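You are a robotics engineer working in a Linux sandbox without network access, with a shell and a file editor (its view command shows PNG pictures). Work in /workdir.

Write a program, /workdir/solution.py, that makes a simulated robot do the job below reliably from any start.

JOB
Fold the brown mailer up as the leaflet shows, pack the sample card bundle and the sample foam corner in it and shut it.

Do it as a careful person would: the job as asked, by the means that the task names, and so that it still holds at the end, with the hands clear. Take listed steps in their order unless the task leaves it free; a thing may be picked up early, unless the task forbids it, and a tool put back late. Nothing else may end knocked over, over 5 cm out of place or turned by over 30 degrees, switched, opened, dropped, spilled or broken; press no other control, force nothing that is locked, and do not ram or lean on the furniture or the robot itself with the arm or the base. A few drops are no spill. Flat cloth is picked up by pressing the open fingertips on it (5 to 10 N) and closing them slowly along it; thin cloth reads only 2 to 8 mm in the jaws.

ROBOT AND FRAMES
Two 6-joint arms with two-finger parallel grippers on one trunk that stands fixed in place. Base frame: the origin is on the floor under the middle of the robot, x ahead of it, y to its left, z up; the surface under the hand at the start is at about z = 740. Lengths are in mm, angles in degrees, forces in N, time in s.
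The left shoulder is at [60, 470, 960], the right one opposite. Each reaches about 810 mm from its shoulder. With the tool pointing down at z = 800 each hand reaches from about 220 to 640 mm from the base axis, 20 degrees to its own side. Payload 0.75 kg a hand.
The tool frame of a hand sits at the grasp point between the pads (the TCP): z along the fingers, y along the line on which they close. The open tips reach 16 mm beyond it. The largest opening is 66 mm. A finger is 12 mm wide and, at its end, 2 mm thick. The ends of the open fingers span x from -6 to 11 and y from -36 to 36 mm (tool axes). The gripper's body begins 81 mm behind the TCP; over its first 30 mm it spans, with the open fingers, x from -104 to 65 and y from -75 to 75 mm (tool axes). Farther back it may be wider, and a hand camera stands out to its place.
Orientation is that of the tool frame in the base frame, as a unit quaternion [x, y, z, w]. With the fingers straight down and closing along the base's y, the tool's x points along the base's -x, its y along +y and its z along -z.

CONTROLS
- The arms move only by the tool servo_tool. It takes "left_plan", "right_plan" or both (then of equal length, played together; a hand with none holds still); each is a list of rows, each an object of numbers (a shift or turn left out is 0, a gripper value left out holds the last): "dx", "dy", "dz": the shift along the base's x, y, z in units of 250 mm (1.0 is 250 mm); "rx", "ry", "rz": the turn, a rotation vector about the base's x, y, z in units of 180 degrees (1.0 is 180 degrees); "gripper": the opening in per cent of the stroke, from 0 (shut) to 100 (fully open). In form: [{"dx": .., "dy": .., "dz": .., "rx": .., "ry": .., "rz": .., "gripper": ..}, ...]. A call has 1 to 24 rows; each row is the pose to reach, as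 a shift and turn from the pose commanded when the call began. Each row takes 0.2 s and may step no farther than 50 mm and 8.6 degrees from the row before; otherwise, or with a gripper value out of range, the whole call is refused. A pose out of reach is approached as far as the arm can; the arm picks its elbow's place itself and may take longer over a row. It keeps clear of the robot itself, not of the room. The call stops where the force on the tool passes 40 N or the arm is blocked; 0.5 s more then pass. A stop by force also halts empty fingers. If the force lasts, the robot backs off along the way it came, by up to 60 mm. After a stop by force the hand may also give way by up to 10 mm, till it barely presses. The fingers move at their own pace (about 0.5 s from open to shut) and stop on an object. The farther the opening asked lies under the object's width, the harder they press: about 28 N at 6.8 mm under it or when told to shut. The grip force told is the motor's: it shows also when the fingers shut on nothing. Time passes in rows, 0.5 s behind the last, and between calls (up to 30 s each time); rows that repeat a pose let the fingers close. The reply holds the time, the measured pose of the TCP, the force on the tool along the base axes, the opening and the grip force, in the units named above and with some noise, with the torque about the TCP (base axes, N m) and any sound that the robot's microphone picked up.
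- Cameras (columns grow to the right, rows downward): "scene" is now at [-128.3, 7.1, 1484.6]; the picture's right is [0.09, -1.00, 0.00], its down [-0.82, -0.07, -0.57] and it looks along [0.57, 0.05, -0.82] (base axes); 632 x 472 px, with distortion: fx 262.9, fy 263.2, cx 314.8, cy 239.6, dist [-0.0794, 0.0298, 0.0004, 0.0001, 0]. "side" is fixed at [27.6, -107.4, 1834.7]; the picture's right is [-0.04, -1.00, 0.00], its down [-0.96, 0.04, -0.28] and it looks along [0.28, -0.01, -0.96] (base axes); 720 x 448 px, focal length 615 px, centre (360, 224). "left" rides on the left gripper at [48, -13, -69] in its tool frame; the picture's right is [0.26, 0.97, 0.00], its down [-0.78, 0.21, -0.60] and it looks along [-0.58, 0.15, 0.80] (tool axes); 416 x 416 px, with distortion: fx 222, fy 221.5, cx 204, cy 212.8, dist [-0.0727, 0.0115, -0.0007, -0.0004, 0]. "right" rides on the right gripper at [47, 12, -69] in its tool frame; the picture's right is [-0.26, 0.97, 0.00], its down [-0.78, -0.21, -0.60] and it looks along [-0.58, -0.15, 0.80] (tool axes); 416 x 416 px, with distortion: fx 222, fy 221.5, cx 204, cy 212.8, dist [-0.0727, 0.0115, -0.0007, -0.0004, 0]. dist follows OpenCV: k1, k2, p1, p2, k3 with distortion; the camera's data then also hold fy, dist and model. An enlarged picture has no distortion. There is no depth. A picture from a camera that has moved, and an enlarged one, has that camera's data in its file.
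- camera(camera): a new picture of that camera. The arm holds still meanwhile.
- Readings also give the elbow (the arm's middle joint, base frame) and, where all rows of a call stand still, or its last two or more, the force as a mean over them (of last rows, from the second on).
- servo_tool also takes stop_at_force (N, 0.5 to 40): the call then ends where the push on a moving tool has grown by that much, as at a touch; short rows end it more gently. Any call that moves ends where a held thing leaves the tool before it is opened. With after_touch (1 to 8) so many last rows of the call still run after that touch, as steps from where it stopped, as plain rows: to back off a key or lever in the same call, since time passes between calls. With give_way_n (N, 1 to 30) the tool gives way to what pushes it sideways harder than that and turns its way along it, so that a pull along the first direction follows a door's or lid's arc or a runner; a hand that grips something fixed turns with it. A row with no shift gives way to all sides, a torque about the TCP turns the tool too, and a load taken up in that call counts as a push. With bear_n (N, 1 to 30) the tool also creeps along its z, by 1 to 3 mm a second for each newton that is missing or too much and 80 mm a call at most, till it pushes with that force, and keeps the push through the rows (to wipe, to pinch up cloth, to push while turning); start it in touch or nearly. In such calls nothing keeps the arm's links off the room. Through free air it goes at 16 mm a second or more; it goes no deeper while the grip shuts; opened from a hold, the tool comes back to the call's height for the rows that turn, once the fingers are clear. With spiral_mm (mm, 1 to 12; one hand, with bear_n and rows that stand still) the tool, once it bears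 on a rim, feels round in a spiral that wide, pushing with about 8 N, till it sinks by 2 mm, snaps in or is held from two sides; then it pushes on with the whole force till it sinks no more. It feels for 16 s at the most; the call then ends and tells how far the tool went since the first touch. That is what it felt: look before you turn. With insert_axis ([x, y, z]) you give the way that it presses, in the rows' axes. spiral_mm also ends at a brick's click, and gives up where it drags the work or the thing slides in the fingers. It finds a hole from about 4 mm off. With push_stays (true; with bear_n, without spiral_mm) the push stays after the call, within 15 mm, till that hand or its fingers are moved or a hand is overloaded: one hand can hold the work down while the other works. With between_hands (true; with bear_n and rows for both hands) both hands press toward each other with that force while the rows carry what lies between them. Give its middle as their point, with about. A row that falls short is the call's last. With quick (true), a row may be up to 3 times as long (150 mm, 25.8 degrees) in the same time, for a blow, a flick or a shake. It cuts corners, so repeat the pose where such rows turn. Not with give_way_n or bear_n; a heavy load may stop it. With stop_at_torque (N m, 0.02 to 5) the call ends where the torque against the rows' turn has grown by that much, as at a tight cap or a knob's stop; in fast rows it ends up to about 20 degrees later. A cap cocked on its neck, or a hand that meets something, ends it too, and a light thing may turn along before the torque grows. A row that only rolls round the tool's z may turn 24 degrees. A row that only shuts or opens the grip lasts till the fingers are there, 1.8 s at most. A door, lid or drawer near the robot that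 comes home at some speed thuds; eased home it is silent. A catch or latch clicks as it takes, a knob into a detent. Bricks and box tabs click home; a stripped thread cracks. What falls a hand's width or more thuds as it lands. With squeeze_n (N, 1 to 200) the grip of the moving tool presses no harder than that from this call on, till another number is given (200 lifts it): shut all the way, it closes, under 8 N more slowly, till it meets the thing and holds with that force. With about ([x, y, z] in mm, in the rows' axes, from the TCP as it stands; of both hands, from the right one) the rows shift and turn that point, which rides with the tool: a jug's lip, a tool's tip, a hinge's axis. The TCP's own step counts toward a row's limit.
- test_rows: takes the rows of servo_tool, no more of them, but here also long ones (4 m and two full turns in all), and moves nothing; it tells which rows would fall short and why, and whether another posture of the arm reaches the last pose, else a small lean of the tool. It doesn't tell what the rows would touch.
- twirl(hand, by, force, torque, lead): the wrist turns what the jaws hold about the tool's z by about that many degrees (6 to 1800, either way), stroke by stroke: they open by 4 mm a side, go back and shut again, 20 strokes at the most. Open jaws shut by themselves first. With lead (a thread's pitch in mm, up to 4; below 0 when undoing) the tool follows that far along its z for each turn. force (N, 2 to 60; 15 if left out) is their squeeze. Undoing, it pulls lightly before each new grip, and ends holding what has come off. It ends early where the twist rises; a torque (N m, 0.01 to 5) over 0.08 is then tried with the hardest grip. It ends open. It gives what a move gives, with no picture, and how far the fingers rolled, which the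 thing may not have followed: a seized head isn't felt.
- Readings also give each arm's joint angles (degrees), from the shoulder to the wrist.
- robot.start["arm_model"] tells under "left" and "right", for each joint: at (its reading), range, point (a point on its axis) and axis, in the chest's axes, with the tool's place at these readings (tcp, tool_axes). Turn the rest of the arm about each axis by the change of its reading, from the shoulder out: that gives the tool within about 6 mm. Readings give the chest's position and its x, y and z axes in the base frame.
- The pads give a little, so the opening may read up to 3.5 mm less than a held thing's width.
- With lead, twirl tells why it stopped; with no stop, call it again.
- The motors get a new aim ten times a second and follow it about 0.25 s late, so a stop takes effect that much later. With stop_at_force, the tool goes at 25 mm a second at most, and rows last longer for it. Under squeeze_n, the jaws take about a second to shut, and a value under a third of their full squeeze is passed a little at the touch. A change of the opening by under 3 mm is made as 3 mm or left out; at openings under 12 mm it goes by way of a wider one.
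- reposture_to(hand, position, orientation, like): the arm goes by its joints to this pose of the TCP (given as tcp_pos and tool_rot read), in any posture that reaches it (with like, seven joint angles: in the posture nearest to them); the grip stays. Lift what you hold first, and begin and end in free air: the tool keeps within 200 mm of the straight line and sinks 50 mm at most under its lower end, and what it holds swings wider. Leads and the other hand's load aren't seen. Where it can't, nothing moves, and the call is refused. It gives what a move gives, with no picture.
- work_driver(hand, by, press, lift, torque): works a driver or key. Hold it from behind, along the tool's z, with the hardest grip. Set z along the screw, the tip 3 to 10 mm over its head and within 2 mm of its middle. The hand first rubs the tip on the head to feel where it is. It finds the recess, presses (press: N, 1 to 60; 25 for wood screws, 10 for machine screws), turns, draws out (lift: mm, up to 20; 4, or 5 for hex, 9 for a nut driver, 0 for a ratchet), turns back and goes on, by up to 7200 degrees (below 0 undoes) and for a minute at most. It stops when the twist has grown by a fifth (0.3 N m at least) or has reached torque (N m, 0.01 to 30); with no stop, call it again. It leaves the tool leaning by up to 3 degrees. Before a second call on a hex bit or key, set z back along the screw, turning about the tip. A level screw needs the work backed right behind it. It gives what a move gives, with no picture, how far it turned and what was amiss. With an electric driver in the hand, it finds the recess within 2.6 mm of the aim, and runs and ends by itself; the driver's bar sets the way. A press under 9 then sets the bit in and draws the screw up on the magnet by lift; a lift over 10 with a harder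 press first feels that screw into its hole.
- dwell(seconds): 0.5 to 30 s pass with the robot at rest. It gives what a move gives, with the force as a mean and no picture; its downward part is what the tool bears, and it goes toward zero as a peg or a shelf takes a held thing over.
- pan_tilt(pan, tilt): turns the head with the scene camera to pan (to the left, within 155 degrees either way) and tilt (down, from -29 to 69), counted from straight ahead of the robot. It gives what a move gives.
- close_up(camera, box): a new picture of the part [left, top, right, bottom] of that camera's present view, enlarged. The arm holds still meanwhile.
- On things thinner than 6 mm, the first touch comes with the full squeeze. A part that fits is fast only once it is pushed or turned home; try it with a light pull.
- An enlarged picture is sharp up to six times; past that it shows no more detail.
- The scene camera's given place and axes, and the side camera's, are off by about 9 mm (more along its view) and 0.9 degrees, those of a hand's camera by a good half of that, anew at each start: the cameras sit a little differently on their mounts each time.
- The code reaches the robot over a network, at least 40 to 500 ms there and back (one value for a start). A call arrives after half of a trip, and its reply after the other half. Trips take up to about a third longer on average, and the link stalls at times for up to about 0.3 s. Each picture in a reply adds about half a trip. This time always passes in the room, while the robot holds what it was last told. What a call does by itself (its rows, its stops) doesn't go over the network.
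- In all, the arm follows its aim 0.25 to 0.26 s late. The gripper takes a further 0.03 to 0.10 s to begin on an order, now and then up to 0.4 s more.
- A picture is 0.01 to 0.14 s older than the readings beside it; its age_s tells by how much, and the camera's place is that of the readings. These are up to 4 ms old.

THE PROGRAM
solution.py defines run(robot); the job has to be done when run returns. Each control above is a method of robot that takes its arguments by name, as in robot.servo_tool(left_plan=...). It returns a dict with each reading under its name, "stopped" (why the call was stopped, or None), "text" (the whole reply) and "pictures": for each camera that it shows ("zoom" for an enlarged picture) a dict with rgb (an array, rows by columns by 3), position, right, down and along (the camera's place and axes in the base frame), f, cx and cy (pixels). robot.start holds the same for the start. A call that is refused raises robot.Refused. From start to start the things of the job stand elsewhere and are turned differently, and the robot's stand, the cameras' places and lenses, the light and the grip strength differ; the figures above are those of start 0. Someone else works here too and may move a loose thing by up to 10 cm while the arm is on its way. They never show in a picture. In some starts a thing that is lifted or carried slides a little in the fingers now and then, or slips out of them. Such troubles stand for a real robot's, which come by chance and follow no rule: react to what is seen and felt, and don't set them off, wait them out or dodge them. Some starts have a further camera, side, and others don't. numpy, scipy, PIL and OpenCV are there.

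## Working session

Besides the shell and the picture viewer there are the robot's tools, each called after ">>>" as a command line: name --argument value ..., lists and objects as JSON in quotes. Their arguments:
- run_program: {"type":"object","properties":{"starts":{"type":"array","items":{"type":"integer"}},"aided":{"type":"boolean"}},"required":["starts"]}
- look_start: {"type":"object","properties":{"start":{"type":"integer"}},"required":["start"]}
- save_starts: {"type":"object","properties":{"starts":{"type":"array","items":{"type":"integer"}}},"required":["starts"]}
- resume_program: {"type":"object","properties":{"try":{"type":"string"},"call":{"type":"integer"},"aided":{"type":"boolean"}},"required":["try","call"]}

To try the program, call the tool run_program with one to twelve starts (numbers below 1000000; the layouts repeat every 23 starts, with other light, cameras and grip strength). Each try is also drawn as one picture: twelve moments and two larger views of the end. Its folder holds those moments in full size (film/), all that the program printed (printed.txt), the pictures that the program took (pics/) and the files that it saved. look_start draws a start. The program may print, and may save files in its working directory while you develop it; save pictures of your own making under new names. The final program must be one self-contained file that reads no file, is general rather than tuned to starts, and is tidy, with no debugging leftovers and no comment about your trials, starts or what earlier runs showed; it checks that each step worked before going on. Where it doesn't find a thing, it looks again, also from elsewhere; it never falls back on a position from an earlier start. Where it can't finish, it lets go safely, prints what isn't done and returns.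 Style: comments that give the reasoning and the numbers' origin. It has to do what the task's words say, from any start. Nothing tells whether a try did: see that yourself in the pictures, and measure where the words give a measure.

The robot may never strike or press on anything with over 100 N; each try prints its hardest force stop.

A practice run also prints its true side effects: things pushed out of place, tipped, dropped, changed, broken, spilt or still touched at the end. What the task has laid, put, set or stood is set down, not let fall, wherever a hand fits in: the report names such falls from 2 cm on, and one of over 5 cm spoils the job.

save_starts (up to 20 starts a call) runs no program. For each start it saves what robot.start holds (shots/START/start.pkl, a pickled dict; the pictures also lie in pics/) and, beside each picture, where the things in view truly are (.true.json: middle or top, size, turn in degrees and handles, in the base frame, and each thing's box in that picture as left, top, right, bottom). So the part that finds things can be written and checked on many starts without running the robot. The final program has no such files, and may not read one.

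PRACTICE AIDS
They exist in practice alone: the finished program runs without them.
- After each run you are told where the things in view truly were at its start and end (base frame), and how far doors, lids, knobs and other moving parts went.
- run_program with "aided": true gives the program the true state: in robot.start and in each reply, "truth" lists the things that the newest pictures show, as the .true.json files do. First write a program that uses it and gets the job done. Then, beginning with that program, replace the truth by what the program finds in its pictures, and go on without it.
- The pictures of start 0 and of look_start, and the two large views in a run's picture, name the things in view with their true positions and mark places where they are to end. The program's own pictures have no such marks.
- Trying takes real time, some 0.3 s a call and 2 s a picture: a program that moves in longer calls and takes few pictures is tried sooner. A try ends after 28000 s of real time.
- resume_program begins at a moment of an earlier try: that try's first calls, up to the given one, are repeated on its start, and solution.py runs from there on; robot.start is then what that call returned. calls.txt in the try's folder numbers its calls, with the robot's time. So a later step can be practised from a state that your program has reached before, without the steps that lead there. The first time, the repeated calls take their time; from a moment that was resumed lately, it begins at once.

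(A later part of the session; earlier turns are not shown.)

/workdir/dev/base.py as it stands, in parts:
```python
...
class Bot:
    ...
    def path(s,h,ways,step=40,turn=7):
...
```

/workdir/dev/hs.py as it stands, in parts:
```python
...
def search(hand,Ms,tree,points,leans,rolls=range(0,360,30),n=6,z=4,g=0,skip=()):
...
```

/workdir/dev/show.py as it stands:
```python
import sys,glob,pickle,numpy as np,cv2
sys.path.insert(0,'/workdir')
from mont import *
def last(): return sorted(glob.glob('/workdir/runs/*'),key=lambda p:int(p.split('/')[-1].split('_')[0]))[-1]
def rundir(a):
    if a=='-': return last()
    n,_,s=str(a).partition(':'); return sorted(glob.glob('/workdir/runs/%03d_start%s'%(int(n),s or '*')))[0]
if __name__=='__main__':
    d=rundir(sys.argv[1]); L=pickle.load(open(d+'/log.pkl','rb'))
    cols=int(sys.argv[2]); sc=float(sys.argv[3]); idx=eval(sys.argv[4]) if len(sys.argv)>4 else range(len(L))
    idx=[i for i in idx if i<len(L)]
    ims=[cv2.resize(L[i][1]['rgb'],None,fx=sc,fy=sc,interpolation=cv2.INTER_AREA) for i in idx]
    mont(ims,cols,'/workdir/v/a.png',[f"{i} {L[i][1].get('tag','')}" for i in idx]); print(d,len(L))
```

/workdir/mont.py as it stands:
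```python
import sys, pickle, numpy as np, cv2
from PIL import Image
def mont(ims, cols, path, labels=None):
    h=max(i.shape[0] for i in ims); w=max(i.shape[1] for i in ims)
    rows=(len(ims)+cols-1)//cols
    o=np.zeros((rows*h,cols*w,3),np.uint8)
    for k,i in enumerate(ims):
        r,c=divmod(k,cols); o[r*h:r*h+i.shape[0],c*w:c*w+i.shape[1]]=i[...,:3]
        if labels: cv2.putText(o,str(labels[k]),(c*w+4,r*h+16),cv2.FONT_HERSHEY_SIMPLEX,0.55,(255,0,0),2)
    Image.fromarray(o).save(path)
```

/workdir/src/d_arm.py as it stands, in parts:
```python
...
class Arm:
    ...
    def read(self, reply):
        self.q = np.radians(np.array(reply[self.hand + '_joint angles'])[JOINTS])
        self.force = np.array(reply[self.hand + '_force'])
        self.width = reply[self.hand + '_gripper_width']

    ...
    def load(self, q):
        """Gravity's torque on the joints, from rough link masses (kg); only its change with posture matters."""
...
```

```bash
cd /workdir; grep -h "^  over\|    down\|gripped\|load " runs/11[34]_start*/notes.txt | grep -v "^  over.*w0 F.*w0 F" | grep "over l.*w4\|over l.*w5\|over r\|down" | cut -c1-40,60-200 | sed 's/|.*\] *c/ c/' | head -70; grep -n "THICK\|SHAPES\|card bundle" src/e_find.py src/a_geom.py src/b_model.py
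```

```text
  over l[-25,-1,80] w49 F[-2,-1,0]  c[-25, -7, 83] yaw-0 t1 f[242, 154, 8] yaw118 t0
    down 49.3 [-26.4  -0.3   7.3]
    down 16.0 [371.7  90.6   3.9]
  over r[13,1,81] w16 F[3,-1,1]  c[-38, -4, 11] yaw-2 t0 f[34, -14, 86] yaw0 t1
    down 16.2 [13.3  0.7  5.2]
    down 49.4 [-455.6  181.2    4.8]
  over l[-91,9,43] w8 F[1,1,7] r[-97,-39lbe=90 lfe=90 li=121 lo=90 lt=59 lw=11 [396,7,-89,0]  c[-390, -22, 8] yaw58 t0 f[394, -51, 8] yaw-70 t0
  over l[-24,-2,80] w49 F[-3,-2,0]  c[-23, 1, 86] yaw0 t0 f[397, 10, 8] yaw-69 t0
    down 49.4 [-25.2  -1.8   5.9]
  over r[11,1,80] w16 F[3,-1,0] | li=86 7, 1, 11] yaw-3 t0 f[34, -10, 85] yaw-1 t0
    down 16.4 [10.8  2.1  6.2]
    down 49.3 [-458.7 -257.7    4. ]
  over l[-92,9,42] w8 F[1,1,6] r[-96,-38 lbe=90 lfe=90 li=121 lo=90 lt=59 [393,9,-89,0]  c[-393, -17, 8] yaw58 t0 f[435, 1, 8] yaw98 t0
  over l[-25,-1,80] w49 F[-3,-1,0]  c[-23, -1, 83] yaw0 t1 f[436, 65, 8] yaw98 t0
    down 49.4 [-26.9  -1.7   7.5]
  over r[12,1,80] w16 F[2,-2,0] | li=86 7, -2, 11] yaw-2 t0 f[36, -13, 86] yaw-1 t1
    down 16.2 [10.6  2.6  5.6]
    down 49.4 [-439.2 -129.9    3.1]
  over l[-22,-2,81] w49 F[-3,0,0]  c[-25, 3, 85] yaw1 t1 f[349, -4, 8] yaw180 t0
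    down 49.4 [-25.8  -3.3   6.8]
  over r[11,1,81] w15 F[3,-1,0]  c[-43, 3, 11] yaw-4 t0 f[29, -8, 89] yaw1 t1
    down 14.8 [10.3 -0.   5.6]
    down 49.5 [-443.1  123.4    5.3]
  over l[95,-37,81] w0 F[-2,-1,1] r[90,1 c[-428, -13, 8] yaw57 t0 f[350, 16, 8] yaw27 t0
  over l[-91,9,43] w8 F[1,1,6] r[-96,-41lbe=90 lfe=90 li=121 lo=90 lt=58 lw=11 lid=-1 ri=86 [377,8,-89,1]  c[-428, -13, 8] yaw57 t0 f[349, 21, 8] yaw27 t0
  over l[-26,-2,78] w49 F[-3,-1,0]  c[-25, -2, 84] yaw-0 t0 f[351, 60, 8] yaw27 t0
    down 49.5 [-27.   -1.1   5.6]
    down 16.8 [348.6  73.4   4.4]
  over r[11,1,81] w17 F[3,-1,1] | li=86   c[-40, -2, 11] yaw-2 t0 f[34, -19, 87] yaw-1 t1
    down 16.7 [10.4  0.5  5.4]
    down 49.1 [-470.6  -75.     2.4]
  over l[-25,-1,78] w49 F[-3,-2,-1]  c[-28, -4, 84] yaw1 t0 f[338, 109, 8] yaw34 t0
    down 49.5 [-24.4   5.3   8.7]
  over r[8,2,80] w16 F[2,-1,0]  c[-39, 3, 11] yaw-2 t0 f[27, -10, 87] yaw-1 t0
    down 22.6 [ 9.7  5.5 12.1]
    down 49.4 [-509.4  170.8    4.9]
  over l[-24,0,80] w49 F[-2,-1,-1] | ri=c[-27, 5, 83] yaw1 t1 f[473, 51, 8] yaw18 t0
    down 49.4 [-25.6   1.9   8.1]
    down 16.0 [431.2  41.9   4.3]
  over r[10,1,81] w16 F[3,-1,0] | ri=86 40, 6, 11] yaw-1 t0 f[30, -10, 87] yaw0 t1
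    down 16.2 [9.  2.3 5.8]
    down 49.3 [-401.8  257.6    7.2]
  over l[-25,1,79] w49 F[-2,-2,0]  c[-25, -2, 84] yaw-179 t0 f[327, 27, 8] yaw-91 t0
    down 49.5 [-24.8   0.4   6.3]
  over r[8,-2,80] w16 F[3,-1,1] | li=86   c[-38, 1, 11] yaw175 t0 f[32, -15, 85] yaw-1 t1
    down 15.6 [ 8.6 -0.5  5.2]
    down 15.2 [422.  148.8   3.5]
  over l[97,-38,84] w0 F[-2,-2,1] r[90,1 c[-394, 38, 8] yaw41 t0 f[367, 26, 8] yaw-60 t0
  over l[-26,-1,81] w49 F[-3,-1,0]  c[-30, 2, 85] yaw1 t0 f[370, 67, 8] yaw-61 t0
    down 49.4 [-27.4  -0.4   6.4]
  over r[12,3,80] w16 F[4,-1,0]  c[-42, 3, 11] yaw-1 t0 f[28, -4, 87] yaw1 t0
    down 15.6 [10.8  2.9  5.9]
    down 49.2 [-477.4  -61.3    5.1]
    down 16.3 [242.  187.7   4.2]
  over l[-26,1,80] w49 F[-2,-1,0]  c[-29, 7, 85] yaw1 t0 f[369, -8, 8] yaw-60 t0
    down 49.2 [-27.4   2.9   7.5]
  over r[13,1,81] w16 F[2,-1,1]  c[-42, 8, 11] yaw-2 t0 f[32, -6, 87] yaw-1 t0
    down 15.6 [13.1  0.3  4.5]
    down 49.2 [-459.4  165.7    4. ]
  over l[-91,8,43] w8 F[0,1,5] r[-97,-40 lbe=90 li=120 lo=90 lt=59 [393,9,-89,0]  c[-431, 35, 8] yaw56 t0 f[357, -2, 8] yaw22 t0
  over l[-24,-2,79] w49 F[-2,0,0]  c[-23, -1, 83] yaw-1 t1 f[358, 69, 8] yaw24 t0
    down 49.5 [-25.5  -1.3   7.3]
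  over r[10,-6,80] w16 F[2,-2,0] | li=8636, 1, 11] yaw-4 t0 f[33, 4, 86] yaw-92 t0
    down 15.8 [12.9 -6.6  5.6]
    down 49.3 [-313.6 -275.6    2.1]
  over l[-26,-1,80] w49 F[-4,-1,-1]  c[-25, -3, 86] yaw180 t1 f[341, -104, 8] yaw-104 t0
    down 49.3 [-24.2  -1.2   5.7]
  over r[9,4,82] w16 F[2,-1,0] | li=86 [36, -2, 11] yaw177 t0 f[34, -5, 87] yaw0 t0
    down 15.7 [11.4  4.4  5.6]
    down 49.3 [-477.6 -106.     4.1]
src/e_find.py:127:THICK = 17.0                         # height of both things to be packed
src/e_find.py:136:LOOKS = {'card bundle': [(block(-25, 25, -45, 45), (160, 110, 55)), (block(-26.5, 26.5, 12.3, 30.5), WHITE),
src/e_find.py:161:def match_thing(view, name, near, reach, cell, yaws, top=THICK, ground=BLUE, looks=np.asarray):
src/e_find.py:171:    foot = (view.position - near)[:2] * THICK / (view.position[2] - top + THICK)     # where the sides show
```

```bash
cd /workdir; python3 - <<'E'
import glob,re
for d in sorted(glob.glob('runs/11[234]_start*')):
    L=open(d+'/notes.txt').read().split('\n')
    out=[]
    for i,l in enumerate(L):
        if l.startswith('  under') and L[i+1].startswith('  raised'):
            g=lambda s:' '.join(re.findall(r'\b[lr][iot]=-?\d+(?:/-?\d+)?',s.split('|')[-1]))
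            h='l' if re.search(r'l\[-1[456]\d',l) else 'r'
            f=lambda s:' '.join(x for x in g(s).split() if x[0]==h)
            k=i+1
            while L[k].startswith('  raised'): k+=1
            out.append('%s: %s > %s > %s'%(h,f(l),f(L[k-1]),f(L[k])))
    print(d[5:].ljust(12),' || '.join(out))
E
```

```text
112_start0   
113_start12  r: ri=29 > ro=73 > ro=36/34 || l: li=29 > li=8 lo=69 lt=-6 > li=94 lo=81 lt=9
113_start13  r: ri=30 > ro=73 > ro=32/32 || l: li=28 > li=11 lo=67 lt=-4 > li=89 lo=84 lt=9
113_start14  r: ri=28 > ri=25 ro=72 > ro=38/34 ri=15/25 || l: li=29 > li=6 lo=70 lt=-6 > li=74 lo=90 lt=12
113_start15  r: ri=30 > ri=25 ro=73 > ro=36/33 || l: li=30 > lo=72 > li=77 lo=90 lt=11
113_start16  r:  > ro=71 > ro=32/32 || l: li=30 > li=10 lo=67 lt=-5 > li=88 lo=84 lt=9
113_start18  r: ri=28 > ro=70 > ro=32/31 || l: li=30 > li=7 lo=70 lt=-6 > li=95 lo=80 lt=9
113_start19  r: ri=30 > ri=25 ro=75 > ro=35/34 || l: li=31 > lo=72 > li=80 lo=84 lt=9
113_start2   r: ri=29 > ro=72 > ro=33/33 || l: li=27 > li=12 lo=66 > li=89 lo=83 lt=9
113_start20  r: ri=29 > ro=73 > ro=35/35 || l: li=29 > li=8 lo=69 lt=-6 > li=78 lo=90 lt=10
113_start21  r: ri=29 > ri=25 ro=74 > ro=37/35 || l: li=30 > li=11 lo=68 lt=-5 > li=94 lo=80 lt=8
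113_start5   r: ri=29 > ri=25 ro=72 > ro=35/33 || l: li=30 > li=10 lo=68 lt=-5 > li=87 lo=83 lt=9
113_start9   r: ri=29 > ro=71 > ro=32/32 || l: li=28 > li=10 lo=68 lt=-5 > li=89 lo=84 lt=9
114_start0   r:  > ro=72 > ro=31/32 || l: li=29 > li=3 lo=71 lt=-7 > lo=23 || l: lo=41 > li=-17 lo=91 > 
114_start1   r: ri=30 > ro=73 > ro=32/33 || l: li=30 > li=10 lo=68 lt=-5 > li=90 lo=84 lt=8
114_start10  r: ri=29 > ro=72 > ro=32/32 || l: li=30 > li=8 lo=69 lt=-6 > li=87 lo=85 lt=9
114_start11  r: ri=30 > ro=72 > ro=32/32 || l: li=29 > li=11 lo=67 lt=-5 > li=90 lo=81 lt=9
114_start13  r: ri=30 > ro=71 > ro=31/32 || l: li=28 > li=25 lo=71 > li=77 lo=90 lt=11
114_start17  r:  > ro=73 > ro=34/35 || l: li=30 > li=9 lo=68 lt=-6 > li=87 lo=85 lt=9
114_start22  r: ri=30 > ro=71 > ro=32/33 || l: li=29 > li=8 lo=69 lt=-6 > li=89 lo=84 lt=9
114_start3   r:  > ro=72 > ro=32/33 || l: li=30 > li=9 lo=68 lt=-6 > li=88 lo=85 lt=9
114_start4   r: ri=28 > ri=25 ro=73 > ro=35/33 || l: li=30 > li=8 lo=69 lt=-6 > li=87 lo=84 lt=8
114_start6   r: ri=29 > ro=72 > ro=33/33 || l: li=30 > li=9 lo=68 lt=-5 > li=87 lo=84 lt=9
114_start7   r: ri=29 > ro=72 > ro=33/34 || l: li=29 > li=7 lo=69 lt=-6 > li=86 lo=86 lt=9
114_start8   r: ri=29 > ro=72 > ro=34/33 || l: li=30 > li=7 lo=69 lt=-6 > li=84 lo=86 lt=9
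```

```bash
cd /workdir; grep -h " li=[0-9]*/\| ri=[0-9]*/" runs/114_start*/notes.txt | grep -v "~" | sed 's/.*) //' | tr '\n' ';' | cut -c1-1200; echo; cat dev/t70.py; python3 dev/t70.py left 4 110 114:0:under:2 114:0:raised:3 114:0:raised:4 114:0:raised:5 114:3:under:2 114:3:raised:3 114:3:raised:4 114:3:raised:5
```

```text
li=24/24 ;ri=13/13 ;ri=28/28 ;li=1/2 ;li=23/25 ;ri=23/24 ;li=24/23 ;ri=24/24 ;li=23/24 ;ri=23/23 ;li=21/22 ;ri=24/24 ;li=21/24 ;ri=7/10 ;ri=9/11 ;ri=29/30 ;li=24/23 ;ri=25/25 ;li=24/24 ;ri=1/2 ;ri=4/6 ;ri=29/29 ;li=22/24 ;ri=18/20 ;li=23/22 ;ri=23/23 ;li=23/24 ;ri=23/23 ;li=24/24 ;ri=23/24 ;

import sys,pickle,numpy as np,cv2
sys.path.insert(0,'/workdir/dev'); sys.path.insert(0,'/workdir')
from devjob import *
from mont import *
from show import rundir
# t70.py hand cols half run:start:tag:k ...   crops with believed finger ends
hand=sys.argv[1]; half=float(sys.argv[3]); S=380; ims=[];tags=[]
for a in sys.argv[4:]:
    r,s,tag,k=a.split(':'); L=pickle.load(open(rundir(r+':'+s)+'/log.pkl','rb'))
    n0=int([l for l in open(rundir(r+':'+s)+'/notes.txt') if l.startswith('CK packed')][0].split()[2]) if 'CK packed' in open(rundir(r+':'+s)+'/notes.txt').read() else 0
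    c=[p for _,p in L if p['tag']==tag and p['n']>n0 and Mailer(*p['mailer']).local(p['mounts'][hand][2][0])[2]>75]
    p=c[int(k)]; v=View(p).moved(p['scene_error']); P,R=p['mounts'][hand][2]; w=p['state'][hand+'_gripper_width']
    mid=P+R@TIP; cpx=v.project(mid); kk=p['f']/np.linalg.norm(v.position-mid)*half; z=S/2/kk
    A=np.array([[z,0,S/2-cpx[0]*z],[0,z,S/2-cpx[1]*z]]); im=cv2.warpAffine(p['rgb'],A,(S,S),flags=cv2.INTER_CUBIC)
    im=np.clip(255*(im/255.)**0.6,0,255).astype(np.uint8)
    for side in(-1,1):
        q=(v.project([P+R@[x,side*(w/2+1),16] for x in(-3.5,8.5)])-cpx)*z+S/2
        cv2.line(im,tuple(np.int32(q[0])),tuple(np.int32(q[1])),(255,0,0),1)
    ims.append(im); tags.append(a)
mont(ims,int(sys.argv[2]),'/workdir/v/a.png',tags)Traceback (most recent call last):
  File "/workdir/dev/t70.py", line 12, in <module>
    p=c[int(k)]; v=View(p).moved(p['scene_error']); P,R=p['mounts'][hand][2]; w=p['state'][hand+'_gripper_width']
      ~^^^^^^^^
IndexError: list index out of range
```

```bash
cd /workdir; python3 - <<'E'
import sys,pickle,numpy as np
sys.path.insert(0,'dev'); sys.path.insert(0,'.')
from devjob import *
L=pickle.load(open('runs/114_start1/log.pkl','rb'))
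for k,p in L:
    if 626<=p['n']<=655:
        print(k,p['n'],[ (t['name'][7:11],t['centre'],t.get('yaw'),t.get('tilt')) for t in p['truth'] if 'foam' in t['name']])
E
grep -c . runs/114_start1/notes.txt; grep -h "gripped" runs/11[34]_start*/notes.txt | grep -v "l\[" | awk '{print $2}' | sort -n | tr '\n' ' '; cat src/b_model.py | sed -n 1,60p; sed -n '/^class Room/,/^THICK/p' src/e_find.py
```

```text
scene_zoom 629 [('foam', [367.0, -358.0, 748.0], -149.0, 0)]
scene_zoom 630 [('foam', [367.0, -358.0, 748.0], -149.0, 0)]
scene_zoom 631 [('foam', [367.0, -358.0, 748.0], -149.0, 0)]
right 634 [('foam', [367.0, -358.0, 748.0], -149.0, 0)]
scene_zoom 644 [('foam', [386.0, -297.0, 748.0], -153.0, 0)]
scene_zoom 645 [('foam', [386.0, -297.0, 748.0], -153.0, 0)]
scene_zoom 646 [('foam', [386.0, -297.0, 748.0], -153.0, 0)]
right 649 [('foam', [386.0, -297.0, 748.0], -153.0, 0)]
scene_zoom 655 [('foam', [336.0, -275.0, 765.0], -91.0, 1)]
199
0.0 0.0 20.2 20.2 20.5 20.8 21.1 21.2 21.5 21.6 21.6 21.6 21.6 21.6 21.7 21.7 21.7 21.8 21.8 21.8 21.8 21.8 21.8 21.8 22.0 22.0 22.1 22.1 22.1 22.1 22.1 22.2 22.2 22.2 22.2 22.5 49.1 49.2 49.2 49.2 49.2 49.2 49.2 49.2 49.2 49.2 49.2 49.3 49.3 49.3 49.3 49.3 49.3 49.3 49.3 49.3 49.3 49.3 49.3 49.3 49.4 49.4 49.4 49.4 49.4 49.4 49.4 49.4 49.4 49.4 49.4 49.4 49.4 49.4 49.5 49.5 49.5 49.5 49.5 49.5 # ---------------------------------------------------------------- the mailer
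# Mailer frame: origin under the middle of the base, X along it to the right, Y toward the lid.
BOARD = 3.0
HALF_X, HALF_Y = 93.2, 56.6          # creases of the side walls and of the front and back wall


def make_panels():
    """The flat blank's panels: parent, crease and outline in mm; 'cut' lists the free edges."""
    panels = {}

    def add(name, parent, crease, outward, outline, cut):
        panels[name] = dict(parent=parent, crease=np.array([*crease, BOARD / 2]),
                            axis=np.cross([*outward, 0], [0, 0, 1.0]), outline=np.array(outline, float), cut=cut)

    def arc(x, y, r, first, last, n):
        return [(x + r * np.cos(a), y + r * np.sin(a)) for a in np.radians(np.linspace(first, last, n))]

    add('base', None, (0, 0), (1, 0), [(-93.2, -56.6), (93.2, -56.6), (93.2, 56.6), (-93.2, 56.6)], [])
    add('front', 'base', (0, -56.6), (0, -1),
        [(-90, -56.6), (-90, -119)] + arc(0, -119, 11, 180, 0, 5) + [(90, -119), (90, -56.6)], range(1, 7))
    add('back', 'base', (0, 56.6), (0, 1), [(90, 56.6), (90, 119.5), (-90, 119.5), (-90, 56.6)], [])
    add('lid', 'back', (0, 119.5), (0, 1), [(82, 119.5), (82, 229), (-82, 229), (-82, 119.5)], [])
    add('flap', 'lid', (0, 229), (0, 1),
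        [(78, 229)] + arc(58, 267, 20, 0, 90, 4) + arc(-58, 267, 20, 90, 180, 4) + [(-78, 229)], range(9))
    for hand, s in SIDE.items():
        def add_side(name, parent, x, outline, cut):
            add(f'{hand} {name}', parent, (s * x, 0), (s, 0), [(s * a, b) for a, b in outline], cut)

        add_side('outer', 'base', 93.2, [(93.2, -58), (156.3, -58), (156.3, 58), (93.2, 58)], [0, 2])
        add_side('top', f'{hand} outer', 156.3, [(156.3, -54), (163.1, -54), (163.1, 54), (156.3, 54)], [])
        add_side('inner', f'{hand} top', 163.1,
                 [(163.1, -54)] + [(225.4, y) for y in (-51, -42, -18, 18, 42, 51)] + [(163.1, 54)], [0, 1, 3, 5, 6])
        for t, wall in ((-1, 'front'), (1, 'back')):
            add_side(f'{wall} ear', wall, 90,
                     [(90, t * 59.5), (143, t * 59.5), (143, t * 101), (118, t * 115), (90, t * 117)], range(4))
        add_side('wing', 'lid', 82,
                 [(82, 121.5), (100, 126), (116, 136), (129, 151), (137, 168), (137, 203), (82, 223)], range(6))
    return panels


PANELS = make_panels()


class Mailer:
    """Where the mailer lies and how far each crease is folded (degrees, inward)."""

    def __init__(self, x, y, yaw, folds=None):
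        self.x, self.y, self.yaw = x, y, yaw
        self.folds = {name: 0.0 for name in PANELS if name != 'base'} | (folds or {})

    def but(self, folds=None):
        return Mailer(self.x, self.y, self.yaw, self.folds | (folds or {}))

    def toward(self, goal, part):
        return Mailer(self.x + part * (goal.x - self.x), self.y + part * (goal.y - self.y),
                      self.yaw + part * wrap(goal.yaw - self.yaw), self.folds)

    def off(self, other):
        """The larger of the shift and of what the turn makes at the side walls, in mm."""
        return max(np.hypot(other.x - self.x, other.y - self.y), 120 * np.radians(abs(wrap(other.yaw - self.yaw))))
class Room:
    """The table top and the leaflet that stands on it, as outlines from above."""

    def __init__(self, view, blank):
        cell, origin = 5.0, np.array([180.0, -800.0])
        xs, ys = origin[0] + cell * np.arange(160), origin[1] + cell * np.arange(320)
        brown, robot = table_map(view, view.brown, xs, ys), table_map(view, view.robot, xs, ys)
        blue = brown < 0.55 * TABLE_TINT
        table = cv2.boxPoints(cv2.minAreaRect(hull_of(blue, 400)))
        bare = cv2.fillConvexPoly(np.zeros(blue.shape, np.uint8), np.int32(table[:, ::-1]), 1)
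        for outline in blank.outlines():
            corners = (outline[:, :2] - origin) / cell
            cv2.fillPoly(bare, [np.int32(corners[:, ::-1].round())], 0)
        # The leaflet is what covers the table without being blue or brown and is larger than the foam corner.
        white = (cv2.erode(bare, np.ones((9, 9))) > 0) & (np.abs(brown - 0.035) < 0.06) & (robot < 0.5) & (xs > 250)[:, None]
        self.table, self.leaflet = origin + cell * table, origin + cell * hull_of(white, 250)

    def off_leaflet(self, points):
        """Distance of points from the leaflet, which leans back by a fifth of its height."""
        points = np.atleast_2d(points)
        away = points[:, :2] / np.linalg.norm(points[:, :2], axis=1, keepdims=True)
        return -depth_in(self.leaflet, points[:, :2] - 0.2 * points[:, 2:] * away).max()

    def misfit(self, view, mailer):
        """The area in cm^2, within 45 mm of the mailer's silhouette, where picture and model clearly disagree."""
        scale, shape = view.scale(mailer), view.covered(mailer.outlines())
        table, leaflet = (view.covered([outline @ np.eye(2, 3)]) for outline in (self.table, self.leaflet))
        outside, inside = (cv2.distanceTransform(mask, cv2.DIST_L2, 3) / scale for mask in (1 - shape, shape))
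        wrong = ((outside > 5) & (outside < 45) & (table > leaflet) & (view.brown > 0.09)) | ((inside > 5) & (view.brown < 0.5 * TABLE_TINT))
        return (wrong & (view.robot < 0.1)).sum() / (10 * scale) ** 2

    def clearance(self, way):
        """How far a hand stays from the leaflet and from the robot's deck (edge at x = 185, top at z = 93)."""
        corners = way.p + HAND_CORNERS @ way.R.T
        return min(self.off_leaflet(corners), (corners - [185, 0, 93])[:, ::2].max(1).min())


THICK = 17.0                         # height of both things to be packed
```

```bash
cd /workdir; sed -n 60,95p src/b_model.py; cat src/a_geom.py; cat dev/ed.py dev/x1.py dev/mm.sh dev/mk.sh dev/go.py dev/dry.py
```

```text
        return max(np.hypot(other.x - self.x, other.y - self.y), 120 * np.radians(abs(wrap(other.yaw - self.yaw))))

    @property
    def axes(self):
        return yawed(self.yaw)

    @property
    def boxed(self):
        """With both double walls rolled in, the front half is rigid and gives the place whatever the lid does."""
        return all(self.folds[f'{hand} top'] + self.folds[f'{hand} inner'] > 160 for hand in HANDS)

    def world(self, point):
        return np.asarray(point, float) @ self.axes.T + [self.x, self.y, 0]

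    def local(self, point):
        return (np.asarray(point, float) - [self.x, self.y, 0]) @ self.axes

    def placed(self):
        """For each panel the rotation and shift that carry it from the flat blank into the room."""
        out = {'base': (self.axes, np.array([self.x, self.y, 0.0]))}
        for name, fold in self.folds.items():
            panel = PANELS[name]
            R, t = out[panel['parent']]
            Q = spin(panel['axis'] * np.radians(fold))
            out[name] = (R @ Q, t + R @ (panel['crease'] - Q @ panel['crease']))
        return out

    def outlines(self):
        return [PANELS[name]['outline'] @ R[:, :2].T + t for name, (R, t) in self.placed().items()]

    def on(self, name, x, y):
        """Mailer-frame place of the point of a panel that lies at x, y in the flat blank."""
        R, t = self.placed()[name]
        return self.local(R @ [x, y, BOARD / 2] + t)


import contextlib
import itertools
import re

import cv2
import numpy as np
from scipy.optimize import least_squares
from scipy.spatial.transform import Rotation

HANDS = ('left', 'right')
SIDE = {'left': -1, 'right': 1}      # sign of the mailer's X on that hand's side
OTHER = {'left': 'right', 'right': 'left'}
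# All work is done in the base frame lowered onto the table top.
TABLE = np.array([0.0, 0.0, 740.0])


class Failed(Exception):
    """A step could not be done; the text says which."""


class Moved(Failed):
    """The mailer is not where the hands went for it."""


class Blocked(Failed):
    """A hand keeps running into something, or cannot reach its place."""


def unit(v):
    v = np.asarray(v, float)
    return v / np.linalg.norm(v)


def spin(vector):
    """Rotation matrix of a rotation vector in radians."""
    return cv2.Rodrigues(np.asarray(vector, float))[0]


def rot(axis, degrees):
    return spin(unit(axis) * np.radians(degrees))


def turn_between(R0, R1):
    return Rotation.from_matrix(R1 @ R0.T).as_rotvec()


def yawed(degrees):
    return rot([0, 0, 1], degrees)


def aim(fingers, camera):
    """Tool orientation with the fingers along one direction and the camera side (+x) toward another."""
    z = unit(fingers)
    y = unit(np.cross(z, camera))
    return np.c_[np.cross(y, z), y, z]


def wrap(degrees, period=360):
    return (degrees + period / 2) % period - period / 2


def sub(p,old,new):
    p='/workdir/'+p; s=open(p).read(); assert s.count(old)==1,(p,old,s.count(old)); open(p,'w').write(s.replace(old,new))
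def span(p,a,b,new):
    p='/workdir/'+p; s=open(p).read(); i=s.index(a); k=s.index(b,i) if b else len(s); open(p,'w').write(s[:i]+new+s[k:])
A,B,C,D,E,F,G,H,I,J=['src/'+n+'.py' for n in 'a_geom b_model c_vision d_arm e_find f_cell g_hands h_fold i_pack j_job'.split()]
from go import *
def n2(j,tag,h='right'):
    s=SIDE[h]; j.robot.tag=tag; j.close_up(j.mailer.world(np.array([[s*170,0,0],[s*10,0,0],[s*90,70,70],[s*90,-90,0]]))); j.robot.tag=''
    if getattr(j,'dry',0): return
    t=' '.join('%s%s w%.0f F%s'%(k[0],np.round(j.where(k)).astype(int).tolist(),j.arm[k].width,np.round(j.arm[k].force@j.mailer.axes).astype(int).tolist()) for k in HANDS if j.where(k)[2]<170).replace(', ',',')
    f={ab(k):v for k,v in tfolds(j.robot.truth).items()}; c=h[0]
    print(' ',tag,t,'|',' '.join('%s=%.0f'%(k,f[k]) for k in ('front','back',c+'fe',c+'be',c+'o',c+'t',c+'i') if k in f),str(tpose(j.robot.truth)).replace('.0','').replace(' ',''))
def exp(j):
    j.clamp_ear('left')
    R = aim([-0.2, 0.3, -1], [0, -1, 0])
    j.swing(right=j.way([55, -90, 120], R, 0))
    j.go('right', j.way([55, -88, 48], R)); n2(j,'before')
    j.touch('right', j.way([55, -60, 48], R, push=(0, 3, 0))); n2(j,'nudged')
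    j.touch('right', j.way([55, -88, 48], R)); n2(j,'after')
    j.go('right', j.way([70, -90, 130], R))
    hand='right'; s=1
    def at(u, z, lean, opening, force=0):
        R = aim([-s * np.tan(np.radians(lean)), 0.22, -1], [0, 1, 0])
        return j.way([s * u, 10, z], R, opening, finger(R, [-s, 0, 0], opening), -force * UP)
    j.swing(**{hand: at(200, 170, 1, OPEN)})
    j.go(hand, at(200,76,1,OPEN))
    for p in ((160,85,3,66),(107,92,7,66),(90,88,15,66),(74,81,24,56),(63,74,26,44),(60,62,15,40),(61,51,8,37),(66,46,5,32)):
        j.touch(hand,at(*p),step=5,turn=3); n2(j,str(p[0]))
    j.touch(hand, at(74, 45, 2, 24), at(80, 46, 0, 17), at(86, 47, 0, 6, 2),*[at(89, 47, 0, 0, 5)] * 3, step=5, turn=3); n2(j,'89')
    if j.arm[hand].width<17: j.seat_side(hand)
def run_exp(robot,ck):
    def setup(j): j.steps=lambda:[('x','',lambda:exp(j))]
    go(robot,ck,'x','x',False,True,setup)
#!/bin/bash
# mm.sh "{'try:ck':(first,last),...}" [more args]
printf "import sys; sys.path.insert(0,'/workdir/dev')\nfrom go import *\ndef run(robot): multi(robot,$1)\n" > /workdir/solution.py
#!/bin/bash
# mk.sh "args of go"
printf "import sys; sys.path.insert(0,'/workdir/dev')\nfrom go import *\ndef run(robot): go(robot,$1)\n" > /workdir/solution.py
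from devjob import *
from coll import *
import traceback
def go(robot,ck=None,first=None,last=None,cheat=True,notes=True,setup=None):
    if ck: ck='/workdir/runs/%s/ck_%s.pkl'%tuple(ck.split(':'))
    j=begin(robot,Job,ck); D=getattr(j,'dry',0); j.cheat=cheat
    out=sys.stdout
    if not D: sys.stdout=open('notes.txt','w',buffering=1)
    if not notes: j.note=lambda t:0; j.foot=lambda h,t:0
    if D:
        st=int(os.environ.get('ST',12)); watch(j,os.environ.get('PAN','') or False)
        L=glob.glob('/workdir/runs/084_start%d/log.pkl'%st)
        if L: p=[p for k,p in pickle.load(open(L[0],'rb')) if p['tag']=='all'][0]; v=View(p).moved(p['scene_error'])
        else: v=View(pickle.load(open('/workdir/shots/%d/start.pkl'%st,'rb'))['pictures']['scene'])
        v=View(v.data,white_balance(v)).at(v.position,v.axes); m0=search_mailer(v,Mailer(350,0,0),range(0,360,4),260)
        j.room=Room(v,m0); T={n:find_thing(v,n,np.array([450,0,0]),(230,540)) for n in PACKING}
        if not ck: j.mailer=m0
        j.confirm=lambda:0; j.look_among=lambda o,m:(j.look(o[0]),o[0])[1]; j.is_flush=lambda v:True; j.survey_lid=lambda e:drysurvey(j,e); j.find=lambda n:T[n]; j.hand_view=lambda h:0; j.holds=lambda n:True; j.say=lambda *a:(a[0] in('park','load')) and say(j,*a)
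        import lib; lib.find_thing=lambda v,n,*a,**k:T[n]
        sd=j.set_down
        def set_down(t,*a): T[t.name]=t; return sd(t,*a)
        j.set_down=set_down
    if setup: setup(j)
    S=[(n,f) for n,_,f in j.steps()]; names=[n for n,_ in S]
    if ck and not first: first=names[names.index(ck.split('ck_')[1][:-4])+1]
    try:
        for n,f in S[names.index(first or 'cal'):names.index(last or 'shut')+1]:
            f(); check(j,n)
            if D: print('==',n)
            if n=='shut': print('DONE',file=out)
    except Failed as e: print('FAILED',e); print('FAILED',e,file=out); D or j.back_off()
    except Exception: traceback.print_exc(file=out)
    finally: sys.stdout=out; end(j)
    return j
def drysurvey(j,e):
    j.swing(right=j.way([265, -10, 300], aim([-0.15, 0, -1], [1, 0, 0]), OPEN)); j.rest('right'); f=dict(e)
    if e.get('left wing',0)>90: f['flap']=64
    if not e: f.update(lid=4,flap=30)
    if 'flap' in e:
        j.nshut=getattr(j,'nshut',0)+1; f.update([{},dict(lid=45,flap=30),dict(lid=78,flap=92),dict(lid=90)][j.nshut])
    j.mailer=j.mailer.but(f); print('survey',f)
def guard(j):
    f=j.fold_front_ear
    def g(h):
        f(h); v=tf(j,'front',(0,-70,30),100); print('   front after ear',v,tf.__globals__['fs'](tfolds(j.robot.truth)))
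        if v<74 or tfolds(j.robot.truth).get(h+' front ear',90)<60: raise Failed('front %.0f'%v)
    if not getattr(j,'dry',0): j.fold_front_ear=g
def pick_ck(robot,cks):
    """Chooses among checkpoints 'try:ck' the one whose joint readings fit robot.start."""
    def dist(c):
        r=pickle.load(open('/workdir/runs/%s/ck_%s.pkl'%tuple(c.split(':')),'rb'))['reply']
        return sum(np.abs(np.array(r[h+'_joint angles'])-robot.start[h+'_joint angles']).sum() for h in HANDS)+abs(r['time']-robot.start['time'])/10
    return min(cks,key=dist)
def multi(robot,jobs,**k):
    c=pick_ck(robot,list(jobs)); print('ck',c); return go(robot,c,*jobs[c],cheat=False,**k)
import sys,os,runpy; sys.path.insert(0,'/workdir/dev')
import devjob
os.makedirs('/tmp/dry',exist_ok=True); os.chdir('/tmp/dry')
runpy.run_path('/workdir/solution.py')['run'](devjob.Dry())
```

```bash
cd /workdir; cat src/f_cell.py
```

```text
# ---------------------------------------------------------------- the work cell
DOWN = aim([0, 0, -1], [-1, 0, 0])
REST = {'left': np.array([300.0, 400, 210]), 'right': np.array([300.0, -400, 210])}
# Hand poses for calibrating: lean of the fingers forward and inward, turn about the vertical, distance of the camera.
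# None leans straight away from the shoulder, where the wrist would be singular.
SURVEY = ((0.0, 0.0, -20, 290), (0.5, -0.2, -50, 230), (0.3, -0.3, -100, 250), (0.0, 0.0, -90, 210), (-0.25, 0.3, -70, 280),
          (-0.3, 0.6, 10, 270), (-0.4, 0.6, 60, 230), (0.1, 0.2, 100, 260), (0.0, 0.2, 40, 220), (0.2, 0.1, -10, 240))


class Cell(Arms):
    """The arms together with the cameras and what is known of the mailer."""

    def __init__(self, robot):
        super().__init__(robot)
        self.overview = View(robot.start['pictures']['scene'])
        self.scene_error, self.gains = np.zeros(6), (1, 1, 1)
        self.mailer = None

    def picture(self, camera, gains=(1, 1, 1)):
        return View(self.robot.camera(camera=camera)['pictures'][camera], gains)

    def scene(self):
        return self.picture('scene', self.gains).moved(self.scene_error)

    def hand_view(self, hand):
        """A picture of a hand's camera, with the camera where the calibration puts it."""
        (p, R), mount = self.arm[hand].pose(), self.arm[hand].mount
        return self.picture(hand).at(p + R @ mount.position, R @ mount.axes)

    def close_up(self, points):
        """An enlarged scene picture that holds the given points."""
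        pixels = self.overview.moved(self.scene_error).project(points)
        size = self.overview.size
        half = np.minimum(size / 2, size * max(((np.ptp(pixels, axis=0) / 2 + 8) / size).max(), 1 / 12))
        middle = np.clip((pixels.min(0) + pixels.max(0)) / 2, half, size - half)
        box = [int(v) for v in (*(middle - half), *(middle + half))]
        return View(self.robot.close_up(camera='scene', box=box)['pictures']['zoom'], self.gains).moved(self.scene_error)

    def mailer_view(self, mailer):
        return self.close_up(np.vstack(mailer.outlines()))

    def fit_mailer(self, view, guess, folds=None, slack=10.0):
        """Fits the place, and the creases in folds (name: expected error in degrees), to a view."""
        folds = folds or {}

        def changed(x):
            return Mailer(guess.x + x[0], guess.y + x[1], guess.yaw + x[2],
                          guess.folds | {name: guess.folds[name] + d for name, d in zip(folds, x[3:])})

        scale = view.data['f'] / np.linalg.norm(view.position - guess.world([0, 0, 0]))     # pixels per mm
        reaches = [max(4, round(slack * scale * k)) for k in (2, 2, 1.2, 0.7)] + [4, 4]
        x, _, count, share = fit_outline(lambda x: (view, changed(x)), [slack, slack, slack / 3, *folds.values()], reaches)
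        return changed(x), count, share

    def find_blank(self):
        guess = search_mailer(self.scene(), Mailer(350, 0, 0), range(0, 360, 4), 260)
        view = self.mailer_view(guess)
        blank = self.fit_mailer(view, guess)[0]
        _, _, count, share = self.fit_camera(view, blank)
        return (blank, view) if count > 120 and share > 0.6 else (None, None)

    @staticmethod
    def fit_camera(view, blank):
        return fit_outline(lambda x: (view.moved(x), blank), [12] * 3 + [0.02] * 3, (30, 30, 20, 12, 8, 5, 4))

    def survey_poses(self, hand, blank):
        """Hand poses from which the hand's camera looks at the blank."""
        s = -SIDE[hand]
        for forward, inward, yaw, distance in SURVEY:
            R = aim([forward, -s * inward, -1], yawed(s * yaw) @ [-1, 0, 0])
            target = np.array([min(blank.x + 40, 390), blank.y + s * 50, 0])
            p = target - R @ (distance * unit([-0.58, 0.15 * s, 0.8]) + [48, -13 * s, -69])
            # Stay above the deck's edge, short of the leaflet and within easy reach.
            yield np.array([np.clip(p[0], 250, 370), s * np.clip(s * p[1], -20, 400), max(p[2], 115)]), R

    def survey(self, hand, blank):
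        """Pictures of the blank from many postures; each gives the true pose of the camera relative to the blank."""
        arm, fixes, corners = self.arm[hand], [], []
        for p, R in self.survey_poses(hand, blank):
            if arm.solve(p, R, arm.wanted) is None:
                continue
            self.move({hand: [Way(p, R, OPEN)]}, step=48, turn=8)
            view = self.picture(hand)
            p, R = arm.pose()
            mount = view.at((view.position - p) @ R, R.T @ view.axes)
            corners.append([find_finger_corner(view, mount.project(finger_corner(side, arm.width)), side) for side in (-1, 1)])
            x, information, count, share = fit_outline(lambda x: (view.moved(x), blank), [20] * 3 + [0.06] * 3,
                                                       (35, 35, 30, 20, 12, 8, 5, 4))
            if count > 60 and share > 0.6:
                # Play in the joints adds about 0.5 mm and 0.1 degrees to the fit's own uncertainty.
                doubt = np.linalg.inv(information) + np.diag([0.5] * 3 + [0.002] * 3) ** 2
                fixes.append((arm.q, view.moved(x), np.linalg.cholesky(np.linalg.inv(doubt)).T))
        self.move({hand: [Way(REST[hand], DOWN, OPEN)]}, step=48, turn=8)
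        return fixes, mount, np.median(corners, 0), arm.width

    def calibrate(self):
        """Finds the errors of both arms and of the scene camera, with the flat blank as the gauge."""
        blank, view = self.find_blank()
        if blank is None:
            return False
        for arm in self.arm.values():
            arm.errors = np.zeros(18)
        surveys = {hand: self.survey(hand, blank) for hand in HANDS}
        again = self.find_blank()[0]
        if (again is None or np.hypot(again.x - blank.x, again.y - blank.y) > 2 or abs(wrap(again.yaw - blank.yaw)) > 1
                or min(len(s[0]) for s in surveys.values()) < 5):
            return False
        # Expected sizes: joint zeros, the arm's foot, the camera's mount; then the blank's place and the table's height.
        sizes = np.r_[np.radians([1, 1, 1, 2.5, 2.5, 2.5]), [4] * 3, np.radians([0.3] * 3), [4] * 3, np.radians([0.35] * 3)]
        sizes = np.r_[sizes, sizes, 20, 20, 10, 0.03]

        def misses(x):
            out, pivot, Q = [x / sizes], blank.world([0, 0, 0]), spin([0, 0, x[39]])
            for hand, errors in zip(HANDS, (x[:18], x[18:36])):
                fixes, mount, corners, width = surveys[hand]
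                mount = mount.moved(errors[12:])
                out.append((mount.project([finger_corner(side, width) for side in (-1, 1)]) - corners).ravel() / 0.8)
                for q, seen, weight in fixes:
                    p, R = self.arm[hand].pose(q, errors)
                    position = pivot + x[36:39] + Q @ (seen.position - pivot)
                    out.append(weight @ np.r_[p + R @ mount.position - position, turn_between(Q @ seen.axes, R @ mount.axes)])
            return np.concatenate(out)

        x = least_squares(misses, np.zeros(40), x_scale=sizes, loss='soft_l1', f_scale=2).x
        for hand, errors in zip(HANDS, (x[:18], x[18:36])):
            errors[8] -= x[38]
            self.arm[hand].errors, self.arm[hand].mount = errors, surveys[hand][1].moved(errors[12:])
        self.mailer = Mailer(blank.x + x[36], blank.y + x[37], blank.yaw + np.degrees(x[39]))
        change = self.fit_camera(view, self.mailer)[0]
        self.scene_error = np.r_[self.scene_error[:3] + change[:3],
                                 turn_between(np.eye(3), spin(change[3:]) @ spin(self.scene_error[3:]))]
        return True

    def prepare(self):
        for hand in HANDS:
            self.reposture(hand, REST[hand], DOWN)
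        self.gains = white_balance(self.scene())
        if not any(self.calibrate() for _ in range(3)):
            raise Failed('the flat mailer was not found')
        self.room = Room(self.scene(), self.mailer)

    def look(self, expected=None, measure=()):
        """Finds the mailer again, its creases being about as expected, and measures the creases named."""
        guess, before = self.mailer.but(expected), self.mailer.folds
        for _ in range(3):
            view = self.close_up(np.vstack(self.mailer.outlines() + guess.outlines() + [guess.world([[-130, -100, 0], [130, -100, 0]])]))
            found = search_mailer(view, guess, range(-44, 45, 4), 130)
            if np.hypot(found.x - guess.x, found.y - guess.y) < 20 and abs(wrap(found.yaw - guess.yaw)) < 10:
                break
            guess = self.mailer = search_mailer(self.scene(), guess, range(-60, 61, 4), 170)
        tensor = contrast(view, view.scale(found))
        loose = {name: 5 for name in ('back', 'lid', 'flap') if guess.folds['back'] > 5}
        mailer = self.fit_mailer(view, found, loose, 6)[0]
        for name in measure:
            # What hangs on the panel is either as expected or, if the step failed, as it was.
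            unchanged = mailer.but({other: before[other] for other in carried(name)})
            bases = [mailer] + [unchanged] * any(unchanged.folds[other] != mailer.folds[other] for other in carried(name)[1:])
            mailer = max((base.but({name: float(angle)}) for base in bases for angle in range(-50 if 'ear' in name else -4, 131, 4)),
                         key=lambda m: edge_support(view, tensor, m, name))
        self.mailer = self.fit_mailer(view, mailer, loose | dict.fromkeys(measure, 3), 4)[0]
        return view

    def look_among(self, outcomes, measure):
        """Tries each outcome that a step may have had, keeps the one that fits the pictures best and returns it."""
        before, results = self.mailer, []
        for expected in outcomes:
            self.mailer = before
            view = self.look(expected, measure)
            results.append((self.room.misfit(view, self.mailer), self.mailer, expected))
        self.say('misfits', *[result[0] for result in results])
        _, self.mailer, expected = min(results, key=lambda result: result[0])
        return expected
```

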